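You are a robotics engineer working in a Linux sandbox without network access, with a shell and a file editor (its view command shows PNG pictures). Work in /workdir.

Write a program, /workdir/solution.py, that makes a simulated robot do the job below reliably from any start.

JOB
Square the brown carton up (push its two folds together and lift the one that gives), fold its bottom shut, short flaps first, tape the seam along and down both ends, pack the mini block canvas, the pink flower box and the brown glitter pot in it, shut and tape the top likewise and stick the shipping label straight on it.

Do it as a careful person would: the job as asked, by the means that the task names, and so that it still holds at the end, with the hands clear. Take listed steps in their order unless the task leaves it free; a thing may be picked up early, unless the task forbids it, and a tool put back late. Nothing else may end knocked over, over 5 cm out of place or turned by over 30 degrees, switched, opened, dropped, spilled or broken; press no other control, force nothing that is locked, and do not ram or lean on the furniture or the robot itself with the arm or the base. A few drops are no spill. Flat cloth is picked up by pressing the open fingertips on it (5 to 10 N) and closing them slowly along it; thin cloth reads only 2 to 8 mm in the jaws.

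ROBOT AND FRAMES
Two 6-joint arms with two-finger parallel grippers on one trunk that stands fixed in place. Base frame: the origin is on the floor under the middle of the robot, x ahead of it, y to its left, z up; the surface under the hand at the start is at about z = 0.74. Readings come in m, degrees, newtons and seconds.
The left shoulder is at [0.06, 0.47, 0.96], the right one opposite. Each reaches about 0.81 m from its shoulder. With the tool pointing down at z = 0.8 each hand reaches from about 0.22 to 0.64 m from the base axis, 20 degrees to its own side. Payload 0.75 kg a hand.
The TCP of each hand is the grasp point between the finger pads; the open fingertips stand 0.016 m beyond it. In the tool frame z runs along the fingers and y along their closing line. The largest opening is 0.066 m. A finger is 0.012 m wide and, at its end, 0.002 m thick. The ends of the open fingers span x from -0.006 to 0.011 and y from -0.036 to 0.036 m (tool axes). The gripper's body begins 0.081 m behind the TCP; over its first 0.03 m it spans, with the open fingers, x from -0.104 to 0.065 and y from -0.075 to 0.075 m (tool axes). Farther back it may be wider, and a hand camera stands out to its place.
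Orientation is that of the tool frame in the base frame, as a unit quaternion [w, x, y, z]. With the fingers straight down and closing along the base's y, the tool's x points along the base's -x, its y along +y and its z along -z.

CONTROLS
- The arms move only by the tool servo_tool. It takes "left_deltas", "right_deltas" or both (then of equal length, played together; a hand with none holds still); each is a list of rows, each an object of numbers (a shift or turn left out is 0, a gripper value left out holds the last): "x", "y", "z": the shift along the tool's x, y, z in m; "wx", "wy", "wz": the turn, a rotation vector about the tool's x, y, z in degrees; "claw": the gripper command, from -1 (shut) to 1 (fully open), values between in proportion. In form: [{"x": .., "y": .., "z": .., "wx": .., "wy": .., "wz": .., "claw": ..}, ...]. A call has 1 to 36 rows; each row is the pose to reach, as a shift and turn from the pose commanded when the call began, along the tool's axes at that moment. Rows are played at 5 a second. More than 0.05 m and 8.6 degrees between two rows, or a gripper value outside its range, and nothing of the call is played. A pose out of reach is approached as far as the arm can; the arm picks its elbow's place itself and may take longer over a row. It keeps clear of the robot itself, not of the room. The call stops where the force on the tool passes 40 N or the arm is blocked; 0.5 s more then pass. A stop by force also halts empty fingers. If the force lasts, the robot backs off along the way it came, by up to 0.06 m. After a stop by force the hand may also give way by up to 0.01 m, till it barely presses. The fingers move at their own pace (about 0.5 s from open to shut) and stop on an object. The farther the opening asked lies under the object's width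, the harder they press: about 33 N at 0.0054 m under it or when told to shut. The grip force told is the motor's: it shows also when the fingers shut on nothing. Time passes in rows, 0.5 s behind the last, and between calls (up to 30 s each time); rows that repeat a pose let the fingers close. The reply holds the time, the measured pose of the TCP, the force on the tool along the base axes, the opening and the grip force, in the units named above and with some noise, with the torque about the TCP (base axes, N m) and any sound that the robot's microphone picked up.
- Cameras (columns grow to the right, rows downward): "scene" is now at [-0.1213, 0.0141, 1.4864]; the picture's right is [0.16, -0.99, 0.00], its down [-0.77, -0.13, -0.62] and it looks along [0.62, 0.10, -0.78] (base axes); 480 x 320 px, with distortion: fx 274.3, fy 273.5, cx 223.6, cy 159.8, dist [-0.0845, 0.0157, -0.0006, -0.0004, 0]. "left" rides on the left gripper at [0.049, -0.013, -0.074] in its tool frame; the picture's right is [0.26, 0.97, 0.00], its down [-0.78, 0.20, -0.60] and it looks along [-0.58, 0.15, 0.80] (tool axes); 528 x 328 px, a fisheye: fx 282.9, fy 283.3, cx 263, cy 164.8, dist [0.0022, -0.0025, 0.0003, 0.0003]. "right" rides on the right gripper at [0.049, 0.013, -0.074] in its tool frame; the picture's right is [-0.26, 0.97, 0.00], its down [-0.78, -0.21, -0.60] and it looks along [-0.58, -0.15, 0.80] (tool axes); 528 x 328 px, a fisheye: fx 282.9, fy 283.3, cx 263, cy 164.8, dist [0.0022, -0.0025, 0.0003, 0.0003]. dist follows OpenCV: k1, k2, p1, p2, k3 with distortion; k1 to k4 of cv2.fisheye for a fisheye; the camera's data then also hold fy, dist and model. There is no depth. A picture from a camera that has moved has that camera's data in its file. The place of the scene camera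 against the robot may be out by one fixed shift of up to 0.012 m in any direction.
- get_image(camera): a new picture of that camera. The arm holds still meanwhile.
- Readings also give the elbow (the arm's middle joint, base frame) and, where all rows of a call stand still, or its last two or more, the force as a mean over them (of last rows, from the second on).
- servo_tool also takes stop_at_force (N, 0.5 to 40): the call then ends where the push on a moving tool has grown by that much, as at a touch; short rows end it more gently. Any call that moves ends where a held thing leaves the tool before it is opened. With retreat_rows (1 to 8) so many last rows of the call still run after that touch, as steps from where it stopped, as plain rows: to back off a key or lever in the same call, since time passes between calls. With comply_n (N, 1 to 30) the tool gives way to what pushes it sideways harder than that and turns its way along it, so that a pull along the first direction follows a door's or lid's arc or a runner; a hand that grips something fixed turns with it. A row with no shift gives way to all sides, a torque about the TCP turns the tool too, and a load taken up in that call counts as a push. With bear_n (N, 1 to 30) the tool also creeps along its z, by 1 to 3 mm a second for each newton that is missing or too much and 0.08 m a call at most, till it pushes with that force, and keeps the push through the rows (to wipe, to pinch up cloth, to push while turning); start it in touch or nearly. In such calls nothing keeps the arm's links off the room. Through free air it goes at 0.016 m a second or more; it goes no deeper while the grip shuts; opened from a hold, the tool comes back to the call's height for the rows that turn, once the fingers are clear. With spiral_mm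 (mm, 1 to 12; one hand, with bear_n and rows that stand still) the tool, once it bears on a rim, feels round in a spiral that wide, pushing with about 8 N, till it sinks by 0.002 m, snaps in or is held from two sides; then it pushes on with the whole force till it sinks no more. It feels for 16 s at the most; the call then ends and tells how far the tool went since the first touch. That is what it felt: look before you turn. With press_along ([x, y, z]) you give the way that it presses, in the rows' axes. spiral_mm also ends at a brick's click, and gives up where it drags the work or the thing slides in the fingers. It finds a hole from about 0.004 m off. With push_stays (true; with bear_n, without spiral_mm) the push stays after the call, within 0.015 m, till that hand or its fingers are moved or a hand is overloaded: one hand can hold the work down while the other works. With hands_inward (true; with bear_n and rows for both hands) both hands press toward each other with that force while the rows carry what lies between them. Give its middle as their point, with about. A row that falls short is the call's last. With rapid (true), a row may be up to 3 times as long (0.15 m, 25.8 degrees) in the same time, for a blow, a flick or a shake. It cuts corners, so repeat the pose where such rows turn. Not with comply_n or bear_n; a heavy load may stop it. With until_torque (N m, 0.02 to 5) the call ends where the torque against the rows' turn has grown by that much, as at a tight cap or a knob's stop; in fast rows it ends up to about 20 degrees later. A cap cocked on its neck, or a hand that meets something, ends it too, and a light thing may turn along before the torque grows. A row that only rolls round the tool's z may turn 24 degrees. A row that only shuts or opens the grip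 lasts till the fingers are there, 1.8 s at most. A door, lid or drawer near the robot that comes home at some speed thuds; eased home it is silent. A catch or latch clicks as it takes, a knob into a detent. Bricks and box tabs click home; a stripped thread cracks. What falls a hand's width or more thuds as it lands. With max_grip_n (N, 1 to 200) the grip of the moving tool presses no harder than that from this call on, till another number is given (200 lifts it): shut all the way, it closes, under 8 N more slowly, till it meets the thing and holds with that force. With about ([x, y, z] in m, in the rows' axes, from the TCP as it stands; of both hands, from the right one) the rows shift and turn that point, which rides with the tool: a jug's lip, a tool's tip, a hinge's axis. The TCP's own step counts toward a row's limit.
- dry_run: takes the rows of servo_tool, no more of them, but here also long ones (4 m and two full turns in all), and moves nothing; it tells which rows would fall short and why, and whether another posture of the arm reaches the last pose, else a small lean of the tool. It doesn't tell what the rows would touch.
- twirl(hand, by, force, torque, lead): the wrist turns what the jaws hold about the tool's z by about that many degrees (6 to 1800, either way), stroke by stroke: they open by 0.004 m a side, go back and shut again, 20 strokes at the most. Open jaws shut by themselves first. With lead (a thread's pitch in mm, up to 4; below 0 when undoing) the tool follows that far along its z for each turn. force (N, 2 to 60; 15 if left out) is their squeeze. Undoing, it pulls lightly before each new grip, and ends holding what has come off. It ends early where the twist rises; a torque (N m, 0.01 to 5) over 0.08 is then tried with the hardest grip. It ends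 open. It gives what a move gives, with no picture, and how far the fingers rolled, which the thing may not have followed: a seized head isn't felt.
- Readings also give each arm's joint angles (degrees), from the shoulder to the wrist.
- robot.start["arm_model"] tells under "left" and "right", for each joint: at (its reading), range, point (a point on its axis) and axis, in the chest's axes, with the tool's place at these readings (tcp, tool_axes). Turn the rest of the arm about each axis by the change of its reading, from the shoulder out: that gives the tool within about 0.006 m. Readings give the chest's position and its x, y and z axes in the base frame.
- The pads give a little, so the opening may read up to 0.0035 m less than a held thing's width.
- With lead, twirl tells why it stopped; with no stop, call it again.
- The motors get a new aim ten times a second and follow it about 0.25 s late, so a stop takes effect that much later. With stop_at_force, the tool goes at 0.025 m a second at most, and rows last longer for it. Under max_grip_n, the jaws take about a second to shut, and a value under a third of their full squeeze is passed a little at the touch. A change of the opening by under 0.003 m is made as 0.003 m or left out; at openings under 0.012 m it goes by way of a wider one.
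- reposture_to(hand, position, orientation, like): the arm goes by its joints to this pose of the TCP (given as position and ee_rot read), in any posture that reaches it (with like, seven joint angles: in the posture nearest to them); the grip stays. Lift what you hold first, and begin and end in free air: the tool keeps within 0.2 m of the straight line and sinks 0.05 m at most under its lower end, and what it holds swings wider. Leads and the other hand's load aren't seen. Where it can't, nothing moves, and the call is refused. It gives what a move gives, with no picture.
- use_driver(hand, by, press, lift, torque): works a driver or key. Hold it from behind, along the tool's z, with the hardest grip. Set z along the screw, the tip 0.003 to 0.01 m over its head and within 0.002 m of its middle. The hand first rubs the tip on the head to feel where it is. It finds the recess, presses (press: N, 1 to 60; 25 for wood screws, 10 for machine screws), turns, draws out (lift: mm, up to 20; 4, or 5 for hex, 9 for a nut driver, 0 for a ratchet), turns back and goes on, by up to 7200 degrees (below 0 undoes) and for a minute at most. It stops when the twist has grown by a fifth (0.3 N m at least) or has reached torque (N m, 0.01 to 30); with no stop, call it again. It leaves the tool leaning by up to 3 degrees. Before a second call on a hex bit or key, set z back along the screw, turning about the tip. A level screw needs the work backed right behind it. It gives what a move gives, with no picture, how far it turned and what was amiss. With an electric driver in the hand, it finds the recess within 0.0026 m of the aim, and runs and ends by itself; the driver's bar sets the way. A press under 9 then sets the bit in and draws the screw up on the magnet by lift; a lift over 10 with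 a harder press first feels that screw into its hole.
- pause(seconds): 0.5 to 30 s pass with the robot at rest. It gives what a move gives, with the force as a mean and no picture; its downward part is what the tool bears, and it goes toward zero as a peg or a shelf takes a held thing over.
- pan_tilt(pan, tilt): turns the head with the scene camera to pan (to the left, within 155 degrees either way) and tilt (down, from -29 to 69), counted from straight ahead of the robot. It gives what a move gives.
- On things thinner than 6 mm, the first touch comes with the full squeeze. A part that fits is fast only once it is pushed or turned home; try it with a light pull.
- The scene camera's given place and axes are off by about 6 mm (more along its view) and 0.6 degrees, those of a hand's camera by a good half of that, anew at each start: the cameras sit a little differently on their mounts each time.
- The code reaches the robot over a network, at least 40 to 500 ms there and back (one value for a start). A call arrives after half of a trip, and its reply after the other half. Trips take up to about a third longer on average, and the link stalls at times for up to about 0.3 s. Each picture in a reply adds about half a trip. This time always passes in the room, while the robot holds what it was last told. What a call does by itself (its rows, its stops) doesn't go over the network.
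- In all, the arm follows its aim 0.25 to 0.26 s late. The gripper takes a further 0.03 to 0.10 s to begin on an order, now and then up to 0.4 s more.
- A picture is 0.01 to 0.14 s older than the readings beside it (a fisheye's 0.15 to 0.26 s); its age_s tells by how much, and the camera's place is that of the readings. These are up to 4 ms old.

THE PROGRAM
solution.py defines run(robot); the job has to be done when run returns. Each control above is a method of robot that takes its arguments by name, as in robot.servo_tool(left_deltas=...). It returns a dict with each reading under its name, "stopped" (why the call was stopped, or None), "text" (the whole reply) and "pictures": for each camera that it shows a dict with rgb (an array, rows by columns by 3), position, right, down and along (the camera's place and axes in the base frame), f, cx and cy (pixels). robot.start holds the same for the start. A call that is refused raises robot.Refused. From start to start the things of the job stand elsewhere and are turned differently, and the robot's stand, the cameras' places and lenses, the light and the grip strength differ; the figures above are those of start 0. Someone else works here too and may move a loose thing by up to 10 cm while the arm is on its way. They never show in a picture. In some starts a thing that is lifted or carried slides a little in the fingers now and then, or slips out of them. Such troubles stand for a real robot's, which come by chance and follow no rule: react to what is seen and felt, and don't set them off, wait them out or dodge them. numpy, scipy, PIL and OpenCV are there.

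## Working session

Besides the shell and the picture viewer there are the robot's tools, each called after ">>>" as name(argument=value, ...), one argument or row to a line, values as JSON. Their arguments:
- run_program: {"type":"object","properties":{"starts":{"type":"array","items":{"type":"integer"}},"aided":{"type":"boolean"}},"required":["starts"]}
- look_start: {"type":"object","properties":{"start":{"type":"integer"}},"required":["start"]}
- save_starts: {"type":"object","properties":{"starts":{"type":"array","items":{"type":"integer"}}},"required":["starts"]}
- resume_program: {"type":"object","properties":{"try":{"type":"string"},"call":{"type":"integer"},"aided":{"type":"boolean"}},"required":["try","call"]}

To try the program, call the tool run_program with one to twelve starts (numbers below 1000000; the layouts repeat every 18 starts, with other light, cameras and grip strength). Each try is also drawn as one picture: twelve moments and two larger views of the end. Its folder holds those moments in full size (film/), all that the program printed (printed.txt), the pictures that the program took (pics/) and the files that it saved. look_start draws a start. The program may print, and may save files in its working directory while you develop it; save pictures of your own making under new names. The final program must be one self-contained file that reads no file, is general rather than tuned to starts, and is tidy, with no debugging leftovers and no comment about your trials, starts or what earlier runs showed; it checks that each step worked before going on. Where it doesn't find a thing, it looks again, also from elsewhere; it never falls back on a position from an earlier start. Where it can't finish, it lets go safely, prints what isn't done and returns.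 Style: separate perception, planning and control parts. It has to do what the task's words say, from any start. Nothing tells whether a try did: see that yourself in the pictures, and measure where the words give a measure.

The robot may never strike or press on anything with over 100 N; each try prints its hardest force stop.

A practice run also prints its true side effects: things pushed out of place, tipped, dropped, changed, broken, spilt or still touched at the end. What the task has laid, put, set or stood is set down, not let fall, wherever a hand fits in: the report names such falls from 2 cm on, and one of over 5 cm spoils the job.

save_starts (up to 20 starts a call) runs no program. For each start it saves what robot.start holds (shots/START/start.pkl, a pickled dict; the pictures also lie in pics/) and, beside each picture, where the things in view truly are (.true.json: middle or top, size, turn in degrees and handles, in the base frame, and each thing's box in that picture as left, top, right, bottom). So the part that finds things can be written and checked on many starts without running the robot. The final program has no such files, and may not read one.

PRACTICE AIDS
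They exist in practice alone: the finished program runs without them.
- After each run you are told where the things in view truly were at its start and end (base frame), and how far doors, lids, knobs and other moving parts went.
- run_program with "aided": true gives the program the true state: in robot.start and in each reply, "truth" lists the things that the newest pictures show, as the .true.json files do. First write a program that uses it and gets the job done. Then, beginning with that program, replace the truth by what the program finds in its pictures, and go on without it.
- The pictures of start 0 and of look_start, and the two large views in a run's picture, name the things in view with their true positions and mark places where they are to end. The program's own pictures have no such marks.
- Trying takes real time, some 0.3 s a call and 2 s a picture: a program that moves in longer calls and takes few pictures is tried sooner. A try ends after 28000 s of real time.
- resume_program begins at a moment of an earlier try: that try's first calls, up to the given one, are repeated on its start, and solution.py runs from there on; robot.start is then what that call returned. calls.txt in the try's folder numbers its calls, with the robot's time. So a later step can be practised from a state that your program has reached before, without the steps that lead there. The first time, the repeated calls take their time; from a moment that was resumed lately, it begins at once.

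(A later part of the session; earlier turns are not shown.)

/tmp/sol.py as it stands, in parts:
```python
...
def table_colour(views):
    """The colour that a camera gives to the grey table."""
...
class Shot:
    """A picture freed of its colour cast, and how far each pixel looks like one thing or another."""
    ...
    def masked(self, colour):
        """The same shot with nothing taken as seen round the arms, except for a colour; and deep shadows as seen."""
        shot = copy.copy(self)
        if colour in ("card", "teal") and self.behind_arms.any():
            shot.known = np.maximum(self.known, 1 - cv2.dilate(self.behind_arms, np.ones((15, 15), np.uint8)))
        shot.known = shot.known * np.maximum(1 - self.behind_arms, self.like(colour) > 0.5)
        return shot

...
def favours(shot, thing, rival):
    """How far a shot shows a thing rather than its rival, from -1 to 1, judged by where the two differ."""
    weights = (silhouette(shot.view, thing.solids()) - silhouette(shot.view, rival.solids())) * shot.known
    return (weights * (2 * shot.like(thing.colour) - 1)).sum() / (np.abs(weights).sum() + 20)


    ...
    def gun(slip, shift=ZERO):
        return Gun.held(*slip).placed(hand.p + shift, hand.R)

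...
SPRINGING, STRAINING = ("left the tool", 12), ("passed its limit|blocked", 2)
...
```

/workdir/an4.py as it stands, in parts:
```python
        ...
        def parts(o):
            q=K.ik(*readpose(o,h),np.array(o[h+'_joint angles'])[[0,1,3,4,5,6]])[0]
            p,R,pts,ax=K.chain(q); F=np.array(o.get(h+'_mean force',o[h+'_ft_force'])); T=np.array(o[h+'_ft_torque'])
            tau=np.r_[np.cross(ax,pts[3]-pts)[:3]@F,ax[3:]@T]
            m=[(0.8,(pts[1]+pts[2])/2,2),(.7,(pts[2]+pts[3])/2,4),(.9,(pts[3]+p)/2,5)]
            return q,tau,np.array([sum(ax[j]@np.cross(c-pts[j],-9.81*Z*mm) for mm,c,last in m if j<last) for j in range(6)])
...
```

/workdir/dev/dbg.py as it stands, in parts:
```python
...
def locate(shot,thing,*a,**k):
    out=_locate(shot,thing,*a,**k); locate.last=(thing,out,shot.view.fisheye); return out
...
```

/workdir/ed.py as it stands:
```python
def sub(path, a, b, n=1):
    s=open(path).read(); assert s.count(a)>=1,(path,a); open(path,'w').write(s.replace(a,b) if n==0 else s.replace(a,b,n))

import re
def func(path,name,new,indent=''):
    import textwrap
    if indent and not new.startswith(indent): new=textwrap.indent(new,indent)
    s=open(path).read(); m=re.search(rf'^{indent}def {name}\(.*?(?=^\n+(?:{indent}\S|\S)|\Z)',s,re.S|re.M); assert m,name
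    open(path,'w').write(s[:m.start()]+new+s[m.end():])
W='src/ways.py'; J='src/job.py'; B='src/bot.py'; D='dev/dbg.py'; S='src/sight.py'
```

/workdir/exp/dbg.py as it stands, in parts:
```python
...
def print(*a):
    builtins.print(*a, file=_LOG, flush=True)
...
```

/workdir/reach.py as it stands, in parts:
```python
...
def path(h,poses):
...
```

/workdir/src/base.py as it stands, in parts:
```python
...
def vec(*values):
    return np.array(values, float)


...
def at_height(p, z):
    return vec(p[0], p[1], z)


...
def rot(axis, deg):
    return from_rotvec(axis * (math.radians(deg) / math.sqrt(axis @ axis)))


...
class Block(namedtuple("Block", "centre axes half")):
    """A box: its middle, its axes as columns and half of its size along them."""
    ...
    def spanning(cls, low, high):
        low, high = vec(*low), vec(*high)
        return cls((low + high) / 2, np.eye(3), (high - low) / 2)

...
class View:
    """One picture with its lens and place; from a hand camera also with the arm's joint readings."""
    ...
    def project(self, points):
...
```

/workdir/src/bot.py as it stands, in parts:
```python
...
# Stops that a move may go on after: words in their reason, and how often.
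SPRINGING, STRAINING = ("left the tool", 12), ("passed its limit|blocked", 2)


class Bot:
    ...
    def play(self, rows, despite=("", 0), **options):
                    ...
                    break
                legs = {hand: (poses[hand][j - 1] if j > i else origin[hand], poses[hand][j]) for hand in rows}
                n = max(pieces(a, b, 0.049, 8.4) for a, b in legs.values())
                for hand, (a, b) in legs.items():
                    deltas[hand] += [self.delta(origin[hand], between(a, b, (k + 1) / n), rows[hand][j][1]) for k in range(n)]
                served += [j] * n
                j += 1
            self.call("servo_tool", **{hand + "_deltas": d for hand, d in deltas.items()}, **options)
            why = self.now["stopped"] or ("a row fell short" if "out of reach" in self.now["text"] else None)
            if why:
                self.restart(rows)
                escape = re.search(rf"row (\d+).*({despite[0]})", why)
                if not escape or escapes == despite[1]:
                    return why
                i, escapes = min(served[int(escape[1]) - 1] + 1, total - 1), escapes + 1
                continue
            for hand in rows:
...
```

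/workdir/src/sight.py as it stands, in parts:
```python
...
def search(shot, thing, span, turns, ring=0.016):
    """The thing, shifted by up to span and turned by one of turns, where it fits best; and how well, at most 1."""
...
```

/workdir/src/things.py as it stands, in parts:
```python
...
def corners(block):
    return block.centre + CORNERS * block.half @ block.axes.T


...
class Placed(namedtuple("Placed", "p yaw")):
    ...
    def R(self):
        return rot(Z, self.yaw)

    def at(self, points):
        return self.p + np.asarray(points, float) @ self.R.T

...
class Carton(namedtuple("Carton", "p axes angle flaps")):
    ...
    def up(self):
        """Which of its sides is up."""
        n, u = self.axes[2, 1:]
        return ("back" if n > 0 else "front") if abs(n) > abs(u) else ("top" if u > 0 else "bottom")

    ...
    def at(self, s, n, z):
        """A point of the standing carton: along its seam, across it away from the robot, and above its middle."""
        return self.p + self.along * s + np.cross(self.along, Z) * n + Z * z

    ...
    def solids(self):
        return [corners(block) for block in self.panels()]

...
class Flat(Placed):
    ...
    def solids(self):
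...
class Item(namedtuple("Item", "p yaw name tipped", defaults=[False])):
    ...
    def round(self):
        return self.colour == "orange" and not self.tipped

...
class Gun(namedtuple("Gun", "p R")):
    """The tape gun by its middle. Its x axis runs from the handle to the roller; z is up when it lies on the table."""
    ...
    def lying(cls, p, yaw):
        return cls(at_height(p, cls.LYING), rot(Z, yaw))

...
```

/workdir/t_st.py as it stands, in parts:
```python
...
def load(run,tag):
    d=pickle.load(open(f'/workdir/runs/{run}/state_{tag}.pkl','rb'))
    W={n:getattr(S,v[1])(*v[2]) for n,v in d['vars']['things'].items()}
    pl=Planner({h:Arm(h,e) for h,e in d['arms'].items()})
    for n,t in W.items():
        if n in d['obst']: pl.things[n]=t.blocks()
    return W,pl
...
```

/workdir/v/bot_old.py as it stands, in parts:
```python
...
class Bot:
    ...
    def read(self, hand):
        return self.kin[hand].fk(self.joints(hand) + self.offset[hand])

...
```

```bash
cd /workdir && grep -n "^def \|^class " src/ways.py src/sight.py src/things.py src/route.py | awk -F: '{printf "%s:%s:%s; ", $1,$2,$3}' | sed 's/src\///g' | cut -c1-5000; echo; sed -n '/^class Gun/,/^class [A-FH-Z]/p' src/things.py
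```

```text
ways.py:8:def dragging(thing, goal, lean, spots); ways.py:28:def at_fold(hand, fold, yaw, inward, z, lean, wider=0.0); ways.py:35:def squaring(flat, spot, goal, lifts=(0.0, 0.0), gape=0.0); ways.py:66:def unhooking(pose, yaw); ways.py:80:def hugging(carton, goal, left_pitch=6, right_pitch=13); ways.py:109:def righting(carton); ways.py:113:def at_tails(carton, hand, far, high); ways.py:119:def over_opening(carton); ways.py:124:def on_flap(out, hinge, angle, radius, off); ways.py:130:def pushing_flap(out, hinge, angle, radius, lean, off=0.002, force=0.0); ways.py:137:def flap_force(angle); ways.py:141:def counter_force(angle); ways.py:146:def folding_short(carton, hand); ways.py:173:def pinching(carton, side, gap, z); ways.py:179:def creasing(carton, side); ways.py:191:def folding_long(carton); ways.py:217:def folding(carton); ways.py:221:def holding_shut(carton, z, force=0.0); ways.py:226:def holding_corner(carton, z, force=0.0); ways.py:231:def pressing_shut(carton); ways.py:236:def pressing_corner(carton); ways.py:240:def grasp_of(item, turn, lean, tilt=0.0, ahead=0.0); ways.py:247:def before(grasp, back=0.1); ways.py:252:def picking(hand, item, *how); ways.py:258:def carrying(hand, item, goal, *how); ways.py:270:def stowing(carton, item, aside=0.0); ways.py:289:def holding_gun(held, gun); ways.py:295:def taking_gun(gun); ways.py:301:def rolling(carton, held, s, z, tilt, along=0.0, up=0.0, n=0.0, twist=0.0); ways.py:329:def descent(tilt, pried, lower=0.0); ways.py:339:def taping(carton, slip, tilt=26); ways.py:346:def sealing(carton); ways.py:352:def laying_down(gun, slide, droop, turn); ways.py:363:def taking_label(label, skew, bite=LABEL_BITES[0]); ways.py:372:def label_on(carton); ways.py:377:def labelling(label, skew=0); ways.py:420:def nearness(blocks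, others); ways.py:425:def moved(old, new); ways.py:430:def leeway(item, swept, hand); ways.py:435:def crowded(gun); ways.py:441:def clearing(planner, flat, items); ways.py:470:def suitability(planner, carton, site); ways.py:474:def away_from(item); ways.py:482:def best_hug(planner, carton, up, site); ways.py:491:def grasp_options(item, turns=(0, 180)); ways.py:499:def moving(planner, hand, item, places); ways.py:518:def relays(planner, item); sight.py:5:def ramp(values, low, high); sight.py:9:def sample(image, uv, outside=None); sight.py:14:def filled(likeness, reach); sight.py:23:def level_grid(centre, half, cell); sight.py:29:def table_colour(views); sight.py:41:class Shot; sight.py:116:def hulls(view, solids); sight.py:124:def outline(view, solids); sight.py:144:def profiles(view, points, ahead, reach); sight.py:152:def peak_of(scores, offsets); sight.py:159:def along_edge(image, grid, normal); sight.py:164:def watch_outline(shot, likeness, model, place=None); sight.py:188:def watch_creases(shot, model, place); sight.py:207:def adjust(observers, spread, reaches); sight.py:227:def search(shot, thing, span, turns, ring=0.016); sight.py:253:def locate(shot, thing, span, turn); sight.py:276:def locate_fallen(shot, pot, span); sight.py:282:def silhouette(view, solids); sight.py:289:def favours(shot, thing, rival); sight.py:295:def short_flap_angle(shot, carton, side); sight.py:305:def gun_slip(shot, hand, slip); sight.py:317:def seated(shot, hand); sight.py:324:def sharpest_edge(shot, line, direction, offsets, sign); sight.py:334:def off_seam(shot, carton, gun); sight.py:349:def taped(shot, points, across); sight.py:358:def area_inside(shot, carton, colour); sight.py:365:def watch_fingers(shots, place); sight.py:375:def calibrate(flat, scene, shots); things.py:14:def corners(block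); things.py:18:def disc(centre, radius, count=20); things.py:23:def cylinder(x, y, radius, low, high); things.py:27:class Placed(namedtuple("Placed", "p yaw")); things.py:41:class Carton(namedtuple("Carton", "p axes angle flaps")); things.py:133:class Flat(Placed); things.py:166:def tilted(flat, degrees); things.py:172:class Item(namedtuple("Item", "p yaw name tipped", defaults=[False])); things.py:209:class Gun(namedtuple("Gun", "p R")); things.py:254:class Label(Placed); things.py:271:class Leaflet(Placed); route.py:22:def leg(left=None, right=None, **pace); route.py:26:def both(way_of, **pace); route.py:30:def joined(plan); route.py:35:def looking(hand, eye, target, roll=0.0); route.py:43:def joint_line(start, end, count=41); route.py:57:class Planner; 

class Gun(namedtuple("Gun", "p R")):
    """The tape gun by its middle. Its x axis runs from the handle to the roller; z is up when it lies on the table."""
    LYING = TABLE + 0.029
    HANDLE = Block.spanning((-0.151, -0.029, -0.0145), (-0.023, -0.0078, 0.0135))
    HUB = disc(vec(0.0365, 0.008, 0.0245), 0.038)
    ROLLER, GRIP, CENTRE = vec(0.14, -0.051, 0), vec(-0.04, -0.0184, -0.0085), vec(0.03, -0.005, 0)
    BLOCKS = (HANDLE, Block.spanning((-0.017, -0.025, -0.029), (0.089, 0.039, 0.026)),
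              Block.spanning((0.004, -0.046, -0.029), (0.068, 0.06, 0.026)),
              Block.spanning((0.07, -0.064, -0.029), (0.153, -0.015, 0.026)))
    WEIGHT = 4.0
    LEAN = 35  # of the fingers on its handle, so that the handle's tail rests against the hand's camera
    PRYING = 4500  # degrees that it turns for each metre that it pries the jaws open
    colour = "red"

    @classmethod
    def lying(cls, p, yaw):
        return cls(at_height(p, cls.LYING), rot(Z, yaw))

    @property
    def yaw(self):
        return bearing(self.R[:, 0])

    def at(self, points):
        return self.p + points @ self.R.T

    def nudged(self, x):
        return Gun(self.p + vec(x[0], x[1], 0), rot(Z, x[2]) @ self.R)

    @classmethod
    def held(cls, slide=0.0, droop=0.0, turn=0.0, pry=0.0):
        """In the frame of the hand that holds it, after it has slid forwards, sunk with its nose, turned and pried the jaws."""
        R = rot(Z, pry) @ tool(0, cls.LEAN + droop).T @ rot(Z, turn)
        return cls(R @ (X * slide - cls.GRIP), R)

    def placed(self, p, R):
        return Gun(p + R @ self.p, R @ self.R)

    def solids(self):
        """Its red parts."""
        return [self.at(corners(self.HANDLE)), self.at(self.HUB)]

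    def blocks(self):
        return [block.placed(self.p, self.R) for block in self.BLOCKS]


class Label(Placed):
```

```bash
cd /workdir && python3 - <<'E'
import re
s=open('src/ways.py').read()
for n in ('taking_gun','laying_down','crowded','rolling'):
    m=re.search(rf'^def {n}\(.*?(?=^\n+\S|\Z)',s,re.S|re.M); print(m[0])
s=open('src/sight.py').read()
for n in ('locate','locate_fallen','favours','gun_slip','seated'):
    m=re.search(rf'^def {n}\(.*?(?=^\n+\S|\Z)',s,re.S|re.M); print(m[0])
E
```

```text
def taking_gun(gun):
    grasp = holding_gun(Gun.held(), gun)._replace(gap=0.053)
    return [leg(right=before(grasp, 0.12)._replace(gap=OPEN)), leg(right=shifted(grasp, Z * 0.045), hold=1),
            leg(right=grasp, step=0.012, hold=2)]

def laying_down(gun, slide, droop, turn):
    """The gun is set down; if its nose has sunk, that touches first and the table raises it."""
    pose = holding_gun(Gun.held(slide, 0, turn), gun)
    rise = 0.2 * sin(max(0.0, droop))
    return [leg(right=shifted(pose, Z * (rise + 0.05))), leg(right=shifted(pose, Z * (rise + 0.015)), step=0.015),
            leg(right=pose, step=0.006, hold=2)]

def crowded(gun):
    """Whether the hand would be short of room at the gun once the carton stands ready for taping."""
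    (x, y, yaw), grasp = TAPING.places[0], holding_gun(Gun.held(), gun)
    return Carton.resting(vec(x, y, 0), yaw, "bottom").blocks()[0].distance(grasp.p + PALM @ grasp.R.T).min() < 0.03

def rolling(carton, held, s, z, tilt, along=0.0, up=0.0, n=0.0, twist=0.0):
    """The gun's roller at s along the seam, n across it and z above the lid, its handle raised by tilt, pushing along and up.

    A twist about the vertical keeps the gun's side plate off the carton's edge.
    """
    level = np.column_stack([-carton.along, Z, np.cross(Z, carton.along)])
    R = rot(Z, twist) @ level @ rot(Z, -tilt)
    pose = holding_gun(held, Gun(carton.at(s, n, LID + z) - R @ Gun.ROLLER, R))
    return pose._replace(push=carton.along * along + Z * up)

def locate(shot, thing, span, turn):
    """The thing as a shot shows it, within span and turn of where it was thought to be; and how well it fits."""
    shot = shot.unmasked() if isinstance(thing, Label) else shot.masked(thing.colour)
    if isinstance(thing, Flat):
        shot = shot.lit()
    if isinstance(thing, Item) and thing.round:
        turn = 0
    expected = thing
    if span > 0.04:
        thing, _ = search(shot, thing, span, np.linspace(-turn, turn, 2 * math.ceil(turn / 8) + 1))
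        span, turn = 0.02, min(turn, 8)
    thing, score = search(shot, thing, span, np.linspace(-turn, turn, 2 * math.ceil(turn / 3) + 1))
    if thing.colour == "card" and favours(shot, thing, expected) < 0.1:
        thing = expected
    observer = watch_outline(shot, shot.like(thing.colour), lambda x: thing.nudged(x).solids())
    spread, reaches = [0.01, 0.01, 4], (8, 5, 3) if shot.view.fisheye else (4, 3, 2)
    if isinstance(thing, Carton) and thing.limp:
        spread.append(8)
    if isinstance(thing, Item) and thing.tipped:
        spread[2], reaches = 40, reaches[:1] * 3 + reaches
    return thing.nudged(adjust([observer], spread, reaches)[0]), score

def locate_fallen(shot, pot, span):
    """Like locate, for the pot that may have tipped over."""
    upright, lying = (locate(shot, pot._replace(tipped=tipped), span, 90) for tipped in (False, True))
    return lying if favours(shot, lying[0], upright[0]) > 0.28 else upright

def favours(shot, thing, rival):
    """How far a shot shows a thing rather than its rival, from -1 to 1, judged by where the two differ."""
    weights = (silhouette(shot.view, thing.solids()) - silhouette(shot.view, rival.solids())) * shot.known
    return (weights * (2 * shot.like(thing.colour) - 1)).sum() / (np.abs(weights).sum() + 20)

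def gun_slip(shot, hand, slip):
    """How the gun has slipped in a hand with this pose: arguments for Gun.held, which were slip before."""
    def gun(slip, shift=ZERO):
        return Gun.held(*slip).placed(hand.p + shift, hand.R)

    for rival in itertools.product(np.arange(0, 0.045, 0.008), (0, 18, 30), [slip[2]]):
        if favours(shot, gun(rival), gun(slip)) > 0.35:
            slip = vec(*rival)
    observer = watch_outline(shot, shot.like("red"), lambda x: gun(slip + x[:3], x[3:]).solids())
    return slip + adjust([observer], (0.01, 1.5, 3, 0.002, 0.002, 0.002), (6, 4, 3, 2))[0][:3]

def seated(shot, hand):
    """Whether the picture of a hand with this pose shows the gun's handle deep enough between its fingers."""
    tail = np.array(list(itertools.product(np.linspace(-0.095, -0.085, 5), np.linspace(-0.029, -0.024, 5), [0.004])))
    uv = shot.view.project(Gun.held().placed(hand.p, hand.R).at(tail))
    return np.median(sample(shot.redness - 0.5 * shot.warmth, uv[None])) > 0.08
```

```bash
cd /workdir && cat pg.py && ls runs/142_start232/pics | tail -12 | tr '\n' ' ' && python3 pg.py 1.5 2 142_start232:297,306,309 142_start224:288 && sed -n 41,115p src/sight.py && sed -n 227,252p src/sight.py
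```

```text
"""pg.py scale cols RUN:n[,n] ... -> v/a.png from pics/"""
import sys,glob,cv2,numpy as np
sc,cols=float(sys.argv[1]),int(sys.argv[2]); ims=[]
for a in sys.argv[3:]:
    run,ns=a.split(':')
    for n in ns.split(','):
        for f in sorted(glob.glob(f'runs/{run}/pics/{int(n):03d}_*.png')):
            im=cv2.resize(cv2.imread(f),(int(528*sc),int(328*sc)),interpolation=cv2.INTER_AREA)
            ims.append(cv2.putText(im,f'{run[9:]} {n}',(2,12),0,.4,(0,255,255),1))
ims+=[ims[0]*0]*(-len(ims)%cols)
cv2.imwrite('v/a.png',np.vstack([np.hstack(ims[i:i+cols]) for i in range(0,len(ims),cols)]))
409_scene.json 409_scene.png 411_left.json 411_left.png 414_left.json 414_left.png 417_right.json 417_right.png 420_right.json 420_right.png 422_scene.json 422_scene.png class Shot:
    """A picture freed of its colour cast, and how far each pixel looks like one thing or another."""

    GREY = 140.0

    def __init__(self, view, table, arms=()):
        """arms: points of the robot that may hide things, and how thick it is there."""
        self.view = view
        self.rgb = cv2.GaussianBlur(view.rgb.astype(np.float32), (0, 0), 0.6) * (self.GREY / table).astype(np.float32)
        logs = np.log(self.rgb + 6)
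        self.clipped = ramp(view.rgb.astype(np.float32), 240, 252)
        self.light = logs.mean(2) - math.log(self.GREY + 6)
        self.light += self.clipped.min(2) * np.maximum(0.4 - self.light, 0)
        self.warmth = logs[..., 0] - logs[..., 2]
        self.redness = logs[..., 0] - logs[..., 1]
        black = (self.rgb.max(2) < 78) & (np.abs(self.warmth) < 0.38) & (np.abs(self.redness) < 0.22)
        size = 9 if view.fisheye else 3
        black = cv2.morphologyEx(black.astype(np.uint8), cv2.MORPH_OPEN, np.ones((size, size), np.uint8))
        self.known = 1 - cv2.dilate(black, np.ones((3, 3), np.uint8)).astype(np.float32)
        self.behind_arms = np.zeros_like(black)
        for points, thick in arms:
            depths = (points - view.p) @ view.R[:, 2]
            for uv, radius in zip(view.project(points), view.f[0] * (thick + 0.02) / np.maximum(depths, 0.1)):
                cv2.circle(self.behind_arms, np.clip(uv, -1e4, 1e4).round().astype(int).tolist(), round(radius), 1, -1)

    def like(self, colour):
        """How far each pixel has a colour, from 0 to 1."""
        light, warmth, redness = self.light, self.warmth, self.redness
        if colour == "card":
            return ramp(warmth, 0.25, 0.45) * ramp(redness, 0.6, 0.45)
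        if colour == "teal":
            teal, flower = ramp(warmth, -0.08, -0.22) * ramp(redness, -0.05, -0.2), ramp(redness - 0.6 * warmth, 0.02, 0.08)
            return np.maximum(filled(teal, 61 if self.view.fisheye else 21), 0.5 * flower)
        if colour == "pink":
            pink = ramp(redness - 0.4 * warmth, 0.01, 0.05) * ramp(warmth, 0.55, 0.4) * ramp(warmth, -0.05, 0.03)
            return np.maximum(pink, ramp(light, 0.2, 0.35) * (1.0 if self.view.fisheye else 0.5))
        if colour == "orange":
            reddish = np.maximum(ramp(redness - 0.35 * warmth, 0.04, 0.1), self.clipped[..., 0] * ramp(redness, 0.22, 0.27))
            orange = reddish * ramp(warmth, 0.45, 0.65) * ramp(redness, 0.7, 0.55)
            gloss = filled(orange, 61) * ramp(light, -0.25, -0.05) * ramp(warmth, 0.1, 0.2) * self.view.fisheye
            return np.maximum(orange, gloss)
        if colour == "red":
            return ramp(redness - 0.5 * warmth, 0.1, 0.3) * ramp(redness, 0.3, 0.5)
        if colour == "board":
            return cv2.morphologyEx(ramp(light, 0.15, 0.3), cv2.MORPH_CLOSE, np.ones((21, 21), np.uint8))
        return ramp(light, -0.5, 0.3) if self.view.fisheye else ramp(light, 0.1, 0.35)

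    def masked(self, colour):
        """The same shot with nothing taken as seen round the arms, except for a colour; and deep shadows as seen."""
        shot = copy.copy(self)
        if colour in ("card", "teal") and self.behind_arms.any():
            shot.known = np.maximum(self.known, 1 - cv2.dilate(self.behind_arms, np.ones((15, 15), np.uint8)))
        shot.known = shot.known * np.maximum(1 - self.behind_arms, self.like(colour) > 0.5)
        return shot

    def lit(self):
        """The same shot with no colour in its dark parts, such as the wooden floor under the table."""
        shot = copy.copy(self)
        shot.warmth = self.warmth * ramp(self.light, -1.0, -0.6)
        return shot

    def without(self, things):
        """The same shot with nothing taken as seen where these things are."""
        shot = copy.copy(self)
        hidden = silhouette(self.view, [solid for thing in things for solid in thing.solids()])
        shot.known = self.known * (1 - cv2.dilate(hidden, np.ones((5, 5), np.uint8)))
        return shot

    def unmasked(self):
        """The same shot with its black parts, mostly the robot's own, taken as seen."""
        shot = copy.copy(self)
        shot.known = np.ones_like(self.known)
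        return shot


def search(shot, thing, span, turns, ring=0.016):
    """The thing, shifted by up to span and turned by one of turns, where it fits best; and how well, at most 1."""
    view, best = shot.view, (thing, -1.0)
    centre = np.vstack(thing.solids()).mean(0)
    cell = 0.004 if span > 0.05 or thing.colour == "card" else 0.002

    def cast(solid):
        return view.p + (solid - view.p) * ((centre[2] - view.p[2]) / np.minimum(solid[:, 2:] - view.p[2], -0.02))

    shadows = [[cast(solid) - centre for solid in thing.nudged((0, 0, turn)).solids()] for turn in turns]
    n = math.ceil((min(0.6, max(np.abs(solid).max() for solids in shadows for solid in solids)) + ring) / cell)
    m = round(span / cell)
    signed = sample((2 * shot.like(thing.colour) - 1) * shot.known, view.project(level_grid(centre, (n + m) * cell, cell)), 0)
    kernel = cv2.getStructuringElement(cv2.MORPH_ELLIPSE, (2 * round(ring / cell) + 1,) * 2)
    for turn, solids in zip(turns, shadows):
        mask = np.zeros((2 * n + 1, 2 * n + 1), np.uint8)
        for solid in solids:
            cv2.fillConvexPoly(mask, cv2.convexHull(np.round((solid[:, 1::-1] / cell + n) * 16).astype(np.int32)), 1, shift=4)
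        around = cv2.dilate(mask, kernel) - mask
        template = (0.6 * mask / mask.sum() - 0.4 * around / max(1, around.sum())).astype(np.float32)
        _, score, _, (j, i) = cv2.minMaxLoc(cv2.matchTemplate(signed.astype(np.float32), template, cv2.TM_CCORR))
        if score > best[1]:
            best = thing.nudged(((i - m) * cell, (j - m) * cell, turn)), score
    return best
```

View /workdir/v/a.png

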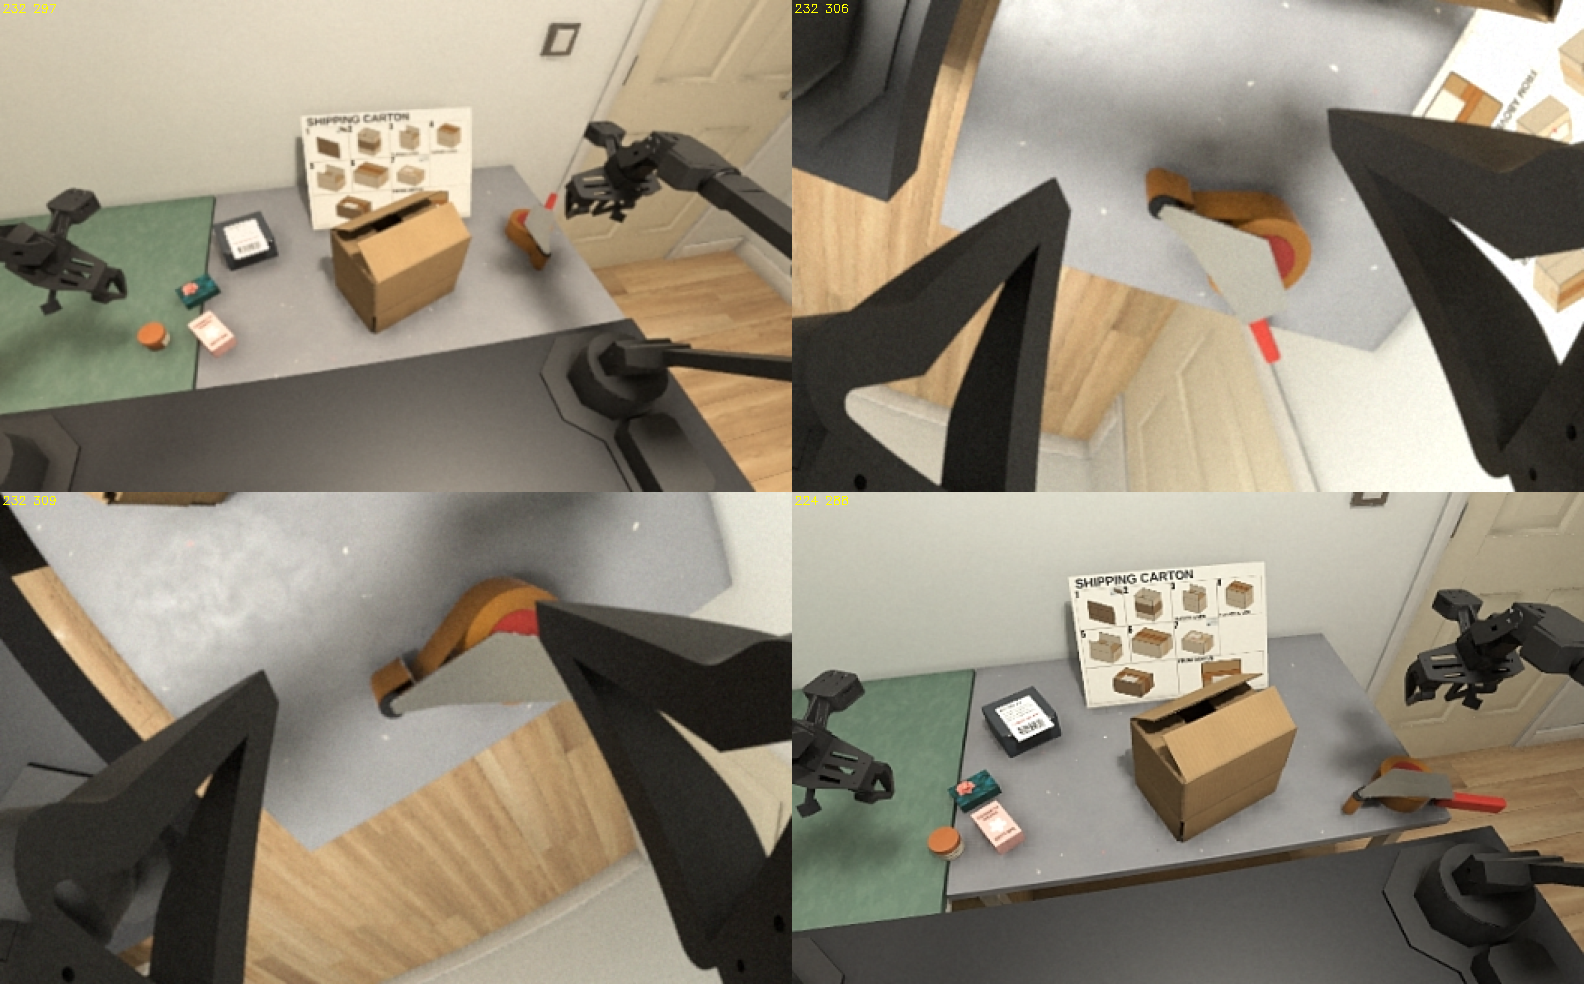

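```bash
cd /workdir && sed -n 5,21p src/route.py && sed -n 57,140p src/route.py && python3 - <<'E'
import re
s=open('src/base.py').read()
for n in ('tool',):
    m=re.search(rf'^def {n}\(.*?(?=^\n+\S|\Z)',s,re.S|re.M); print(m[0])
print([l for l in s.splitlines() if re.search('LOW|HIGH|RANGE|LIMIT',l)][:4])
s=open('src/ways.py').read()
for n in ('before','holding_gun','moved','taping'):
    m=re.search(rf'^def {n}\(.*?(?=^\n+\S|\Z)',s,re.S|re.M); print(m[0])
print([l for l in s.splitlines() if l.startswith('TAPING')])
E
sed -n 312,328p src/ways.py; cat t_st.py | head -20
```

```text
PALM = np.vstack([Block.spanning(low, high).points(0.026) for low, high in (
    ((-0.023, -0.075, -0.10), (0.023, 0.075, -0.075)),  # rail
    ((0.038, -0.025, -0.095), (0.063, 0.025, -0.072)),  # camera
    ((-0.12, -0.026, -0.14), (-0.065, 0.026, -0.095)),  # bracket
    ((-0.04, -0.026, -0.2), (0.02, 0.026, -0.125)))])  # body
FINGER = np.array([(0.0065, 0.001, 0.015), (-0.003, 0.001, 0.015), (0.002, 0.008, 0.0), (0.002, 0.014, -0.018),
                   (0.014, 0.004, -0.018), (-0.015, 0.004, -0.018), (0, 0.023, -0.04), (0.03, 0.01, -0.055),
                   (-0.031, 0.01, -0.058), (0, 0.038, -0.057)])
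HOME = {"left": Pose(vec(0.30, 0.30, 1.0), tool(-25, 20)), "right": Pose(vec(0.32, -0.50, 1.02), tool(0, 20))}

# The joint angles along a way, how far they stay inside their ranges (degrees) and how far the arm stays off things (m).
Track = namedtuple("Track", "joints margin clearance")

# A plan is a list of legs: for each hand that moves its poses, which the hands pass in step; and how fast.
Leg = namedtuple("Leg", "ways pace")


class Planner:
    """Knows what stands where, and judges ways for the hands by their reach and their clearance."""

    def __init__(self, arms):
        self.arms = arms
        self.load = {hand: np.zeros((0, 3)) for hand in HANDS}
        self.things = {"table": [Block.spanning((0, -2, 0), (2, 2, TABLE))],
                       "platform": [Block.spanning((-1, -2, 0), (0.2, 2, 0.83))]}

    def blocks(self, ignore=()):
        return [block for name, blocks in self.things.items() if name not in ignore for block in blocks]

    def room(self, points, ignore=()):
        return min(block.distance(points).min() for block in self.blocks(ignore))

    def body(self, hand, q, gap):
        """Points of the hand, its load and the arm, and how thick they are there."""
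        p, R, joints, _ = self.arms[hand].chain(q)
        finger = FINGER + Y * gap / 2
        points = p + np.vstack([PALM, finger, finger * (1, -1, 1), self.load[hand]]) @ R.T
        links = np.vstack([np.linspace(joints[3], joints[2], 8), np.linspace(joints[2], joints[1], 8)[1:5]])
        return np.vstack([points, links]), np.r_[np.zeros(len(points)), np.full(len(links), 0.035)]

    def clearance(self, hand, line, gaps, ignore=(), other=None):
        """How near the arm comes to things, and to the other arm if its body is given, along a line of postures."""
        bodies = [self.body(hand, q, gap) for q, gap in zip(line, np.broadcast_to(gaps, len(line)))]
        points, thick = np.vstack([b[0] for b in bodies]), np.concatenate([b[1] for b in bodies])
        least = min((block.distance(points) - thick).min() for block in self.blocks(ignore))
        if other is not None:
            least = min(least, (cdist(points, other[0]) - thick[:, None] - other[1]).min() - 0.012)
        return least

    def track(self, hand, poses, now=None, ignore=None):
        """The better posture for passing through the poses; things are minded, but for the ignored, if any are named."""
        arm, tracks = self.arms[hand], []
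        gap, places, gaps = OPEN, [], []
        for a, b in zip(poses[:1] + poses, poses):
            gap, n = gap if b.gap is None else b.gap, pieces(a, b, 0.02, 5)
            places += [between(a, b, (k + 1) / n) for k in range(n)]
            gaps += [gap] * n
        first = arm.ik(*places[0])
        for q in (first, arm.flipped(first)):
            line, margin = [], 1e3
            for place in places:
                last, q = q, arm.ik(*place, q)
                margin = min(margin, arm.margin(q), 45 - np.abs(q - last).max())
                line.append(q)
            tracks.append(Track(line, margin, 1.0))
        best = max(tracks, key=lambda t: min(t.margin, 12) - 0.03 * abs(t.joints[0][3])
                   - (0 if now is None else 0.01 * np.abs(t.joints[0] - now).max()))
        if ignore is None or best.margin < 0:
            return best
        return best._replace(clearance=self.clearance(hand, best.joints, gaps, ignore))

    def worth(self, plan, ignore=(), floor=-np.inf):
        """1 for a plan with room to spare; below 0 for one that is out of reach or runs into something."""
        value = 1.0
        for hand, poses in joined(plan).items():
            track = self.track(hand, poses, ignore=ignore)
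            value = min(value, (track.margin - 2) / 10, (track.margin - 2) / 3, track.clearance / 0.012)
            if value <= floor:
                break
        return value

    def best(self, options, make, ignore=()):
        """Of the options (cost, arguments for make), the one whose plan is worth most: its worth and its arguments."""
        chosen, top = None, -np.inf
        for cost, *arguments in sorted(options, key=lambda option: option[0]):
            if 1 - cost <= top + 0.05:
                break
            value = self.worth(make(*arguments), ignore, top + cost)
            if value - cost > top:
                chosen, top = (value, arguments), value - cost
        return chosen

    def route(self, hand, start, end, gap, other):
        """Postures to pass on the way between two others, so as to keep off things and off the other arm."""
        arm = self.arms[hand]

        def beside(q):
            p, R = arm.fk(q)
            near = [arm.ik(p + by, R, q) for by in (Z * 0.07, Z * 0.04 - R[:, 2] * 0.08, Z * 0.15, Z * 0.12 - R[:, 2] * 0.12)]
            return [[]] + [[v] for v in near if arm.margin(v) > 3 and np.abs(v - q).max() < 70]

def tool(yaw, lean=0.0, roll=0.0):
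    """Fingers leaning from straight down towards the heading yaw, rolled about themselves."""
    return rot(Z, yaw) @ rot(Y, -lean) @ np.diag([-1.0, 1.0, -1.0]) @ rot(Z, roll)

['    LOW = vec(-175, -104, 2, -175, -105, -175)', '    HIGH = vec(175, 70, 178, 175, 126, 175)', '        return min((read - self.LOW).min(), (self.HIGH - read).min(), q[2] - 20)']
def before(grasp, back=0.1):
    """Where the hand's camera has a clear view of what the hand is about to take."""
    return shifted(grasp, grasp.R @ vec(0.025, 0, -back))

def holding_gun(held, gun):
    """The pose of the hand that has the gun so in its fingers, for the gun to be in that place."""
    R = gun.R @ held.R.T
    return Pose(gun.p - R @ held.p, R)

def moved(old, new):
    """By how much a thing's place has changed, with a degree counted as a millimetre."""
    return max(apart(old.p, new.p), abs(wrap(new.yaw - old.yaw)) / 1000)

def taping(carton, slip, tilt=26):
    """The gun's whole way. It goes down the left end twice, the second time with the jaws pried."""
    *coming, cut, leave = TAPE_WAY.values()
    ways = [(way, 0) for way in coming] + [(descent(tilt, pry), pry) for pry in (0, MOST_PRY)] + [(cut, 0), (leave, 0)]
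    return [leg(right=[rolling(carton, Gun.held(*slip, pry), *place) for place in way]) for way, pry in ways]

['TAPING = Site(list(itertools.product((0.382,), (-0.205, -0.192, -0.218), (113, 110, 116))), [folding_long, sealing])']
ROLLED = END + 0.012  # where the roller is when it touches an end wall
MOST_PRY = 18
TAPE_WAY = {  # arguments for rolling
    "hover": [(-0.15, 0.06, 70), (-0.085, 0.035, 70)],
    "come": [(-0.16, 0.03, 74, 0, 0, 0, -3), (-0.15, -0.053, 77, 0, 0, -0.003, -6)],
    "touch": [(-ROLLED, -0.053, 77, force, 0, -0.003, -6) for force in (0, 6)],
    "insist": [(-ROLLED, -0.053, 78, 7, 0, -0.003, twist) for twist in (-7, -10)],
    "climb": [(-ROLLED, z, 77, 6, 1.5, n, twist)
              for z, n, twist in ((-0.05, -0.005, -6), (-0.042, -0.007, -6), (-0.03, -0.009, -4), (-0.018, -0.011, -2))],
    "mount": [(-ROLLED, -0.005, 74, 5, 3, -0.011), (-ROLLED, 0.022, 72, 0, 3, -0.009), (-0.108, 0.022, 68, 1, 0, -0.007),
              (-0.106, 0.012, 68, 1, -7, -0.006), (-0.062, 0.012, 68, 2, -7, -0.006)],
    "cross": [(0.02, 0.012, 68, 2, -7, -0.004), (0.085, 0.012, 66, 2, -7, -0.003)],
    "round": [(0.108, 0.012, 62, 2, -6, -0.003), (0.112, 0.013, 58, 2, -1, -0.003), (0.138, 0.01, 42, 1, 0, -0.002)],
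    "cut": [(ROLLED, z, tilt, -7, 0, 0.003) for z, tilt in ((-0.052, 36), (-0.05, 44), (-0.048, 50), (-0.044, 56))],
    "leave": [(0.155, -0.04, 45, 0, 0, -0.006), (0.17, 0.04, 70, 0, 0, -0.006), (0.05, 0.1, 70), (-0.12, 0.06, 65)]}


import pickle,os,sys
os.system('cd /workdir; cat src/base.py src/things.py src/sight.py src/route.py src/ways.py src/bot.py src/job.py > /tmp/sol.py'); sys.path.insert(0,'/tmp')
from sol import *
import sol as S
np.set_printoptions(precision=3,suppress=True,linewidth=200)
def load(run,tag):
    d=pickle.load(open(f'/workdir/runs/{run}/state_{tag}.pkl','rb'))
    W={n:getattr(S,v[1])(*v[2]) for n,v in d['vars']['things'].items()}
    pl=Planner({h:Arm(h,e) for h,e in d['arms'].items()})
    for n,t in W.items():
        if n in d['obst']: pl.things[n]=t.blocks()
    return W,pl
def why(pl,plan,ignore=(),hands=HANDS):
    o=''
    for h,P in joined(plan).items():
        if h not in hands: continue
        t=pl.track(h,P); J=np.array(t.joints); a=pl.arms[h]
        m=np.minimum(J-a.offset-a.LOW,a.HIGH-J+a.offset); i,k=np.unravel_index(m.argmin(),m.shape)
        c={n:[pl.clearance(h,[q],P[0].gap or .02,[m for m in pl.things if m!=n]) for q in J] for n in pl.things if n not in ignore}; n=min(c,key=lambda n:min(c[n]))
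        o+=f' | {h[0]} m{t.margin:.0f} j{k}={J[i,k]:.0f}@{i/len(J):.2f} c{min(c[n])*1000:.0f} {n[-6:]}@{np.argmin(c[n])/len(J):.2f}'
```

```bash
cd /workdir && cat > e1.py <<'E'
from ed import *
T='src/things.py'
sub(B,'''SPRINGING, STRAINING = ("left the tool", 12), ("passed its limit|blocked", 2)
''','''SPRINGING, STRAINING = ("left the tool", 12), ("passed its limit|blocked", 2)
SHORT = "a row fell short"
''')
sub(B,'''("a row fell short" if "out of reach"''','''(SHORT if "out of reach"''')
sub(T,'''    BLOCKS = (HANDLE,''','''    BUTT = Block.spanning((-0.151, -0.029, -0.0145), (-0.06, -0.0078, 0.0135))  # what the side plate leaves in view
    CRESCENT = (HUB * (1, 1, -1))[HUB[:, 1] > 0.02]
    TAIL, LENGTH = vec(-0.118, -0.0184, 0), 0.271  # where it is hoisted, and how far it hangs down from there
    BLOCKS = (HANDLE,''')
sub(T,'''    def lying(cls, p, yaw):
        return cls(at_height(p, cls.LYING), rot(Z, yaw))
''','''    def lying(cls, p, yaw, tipped=False):
        return cls(at_height(p, cls.LYING), rot(Z, yaw) @ rot(X, 180 * tipped))

    @property
    def tipped(self):
        """Whether it lies with its side plate up."""
        return self.R[2, 2] < -0.5
''')
sub(T,'''        """Its red parts."""
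''','''        """Its red parts."""
        if self.tipped:
            return [self.at(corners(self.BUTT)), self.at(self.CRESCENT)]
''')
sub(S,'''def silhouette(view''','''def locate_dropped(shot, gun, span):
    """Like locate, for the gun that may lie any way round and on either side."""
    proper, tipped = (locate(shot, Gun.lying(gun.p, gun.yaw, tipped), span, 180) for tipped in (False, True))
    return tipped if favours(shot.masked("red"), tipped[0], proper[0]) > 0.28 else proper


def silhouette(view''')
E
python3 e1.py && sed -n '/^class View/,/def project/p' src/base.py && cat > t_flip.py <<'E'
from t_st import *
import json,glob,time
def shot(run,n):
    f=glob.glob(f'runs/{run}/pics/{n:03d}_*.png')[0]; d=json.load(open(f[:-3]+'json')); d['rgb']=cv2.imread(f)[...,::-1].copy()
    v=View(d,None); return Shot(v,table_colour([v]))
ims=[]
for run,n,p in (('142_start232',297,(.537,-.595,139)),('142_start232',306,(.537,-.595,139)),('142_start224',288,(.308,-.582,74)),('138_start212',271,(.445,-.577,-58))):
    fs=sorted(int(os.path.basename(f)[:3]) for f in glob.glob(f'runs/{run}/pics/*.png')); n=min(k for k in fs if k>=n)
    s=shot(run,n); g=Gun.lying(vec(.45,-.48,0),0); t0=time.time()
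    a,b=(locate(s,Gun.lying(g.p,0,t),.3,180) for t in (0,1))
    print(run,n,p,[(x.p[:2],round(x.yaw),round(sc,2)) for x,sc in (a,b)],round(favours(s,b[0],a[0]),2),f'{time.time()-t0:.1f}s')
    K=5 if not s.view.fisheye else 2.5
    im=cv2.resize(s.view.rgb[...,::-1].copy(),None,fx=K,fy=K,interpolation=cv2.INTER_CUBIC)
    for so in b[0].solids(): cv2.polylines(im,[cv2.convexHull(((s.view.project(so)+.5)*K).astype(np.int32))],1,(0,255,0),1)
    c=((s.view.project(vec(p[0],p[1],.77)[None])[0])*K).astype(int); im=cv2.copyMakeBorder(im,300,300,300,300,0)
    ims.append(im[c[1]+100:c[1]+500,c[0]+20:c[0]+580])
cv2.imwrite('v/a.png',np.vstack([np.hstack(ims[:2]),np.hstack(ims[2:])]))
E
python3 t_flip.py
```

```text
class View:
    """One picture with its lens and place; from a hand camera also with the arm's joint readings."""

    def __init__(self, picture, joints=None):
        self.rgb = np.asarray(picture["rgb"])
        self.joints = joints
        self.p = vec(*picture["position"])
        u, _, vt = np.linalg.svd(np.column_stack([picture["right"], picture["down"], picture["along"]]))
        self.R = u @ vt
        self.f = vec(picture["f"], picture.get("fy", picture["f"]))
        self.c = vec(picture["cx"], picture["cy"])
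        self.dist = vec(*picture.get("dist", np.zeros(5)))
        self.fisheye = picture.get("model") == "fisheye"

    def placed(self, p, R):
        view = copy.copy(self)
        view.p, view.R = p, R
        return view

    def moved(self, x):
        """The same picture with the camera shifted by x[:3] and turned by x[3:] (base axes)."""
        return self.placed(self.p + x[:3], from_rotvec(x[3:]) @ self.R)

    def in_hand(self, arm):
        """The same picture from a hand camera, placed in the tool's frame."""
        p, R = Arm(arm.hand).fk(self.joints)
        return self.placed(R.T @ (self.p - p), R.T @ self.R).moved(arm.mount)

    def on_arm(self, arm):
        """The same picture from a hand camera, placed where the arm truly holds it."""
        view, (p, R) = self.in_hand(arm), arm.fk(self.joints + arm.offset)
        return self.placed(p + R @ view.p, R @ view.R)

    def project(self, points):
142_start232 297 (0.537, -0.595, 139) [(array([ 0.172, -0.326]), 91, 0.17), (array([ 0.594, -0.679]), 144, 0.28)] 0.65 0.1s
142_start232 306 (0.537, -0.595, 139) [(array([ 0.288, -0.624]), 94, 0.18), (array([ 0.516, -0.591]), 138, 0.44)] 0.25 0.1s
142_start224 288 (0.308, -0.582, 74) [(array([ 0.245, -0.564]), 82, 0.36), (array([ 0.302, -0.576]), 72, 0.6)] 0.49 0.1s
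138_start212 273 (0.445, -0.577, -58) [(array([ 0.471, -0.473]), 16, 0.65), (array([ 0.514, -0.498]), 16, 0.55)] -0.48 0.1s
```

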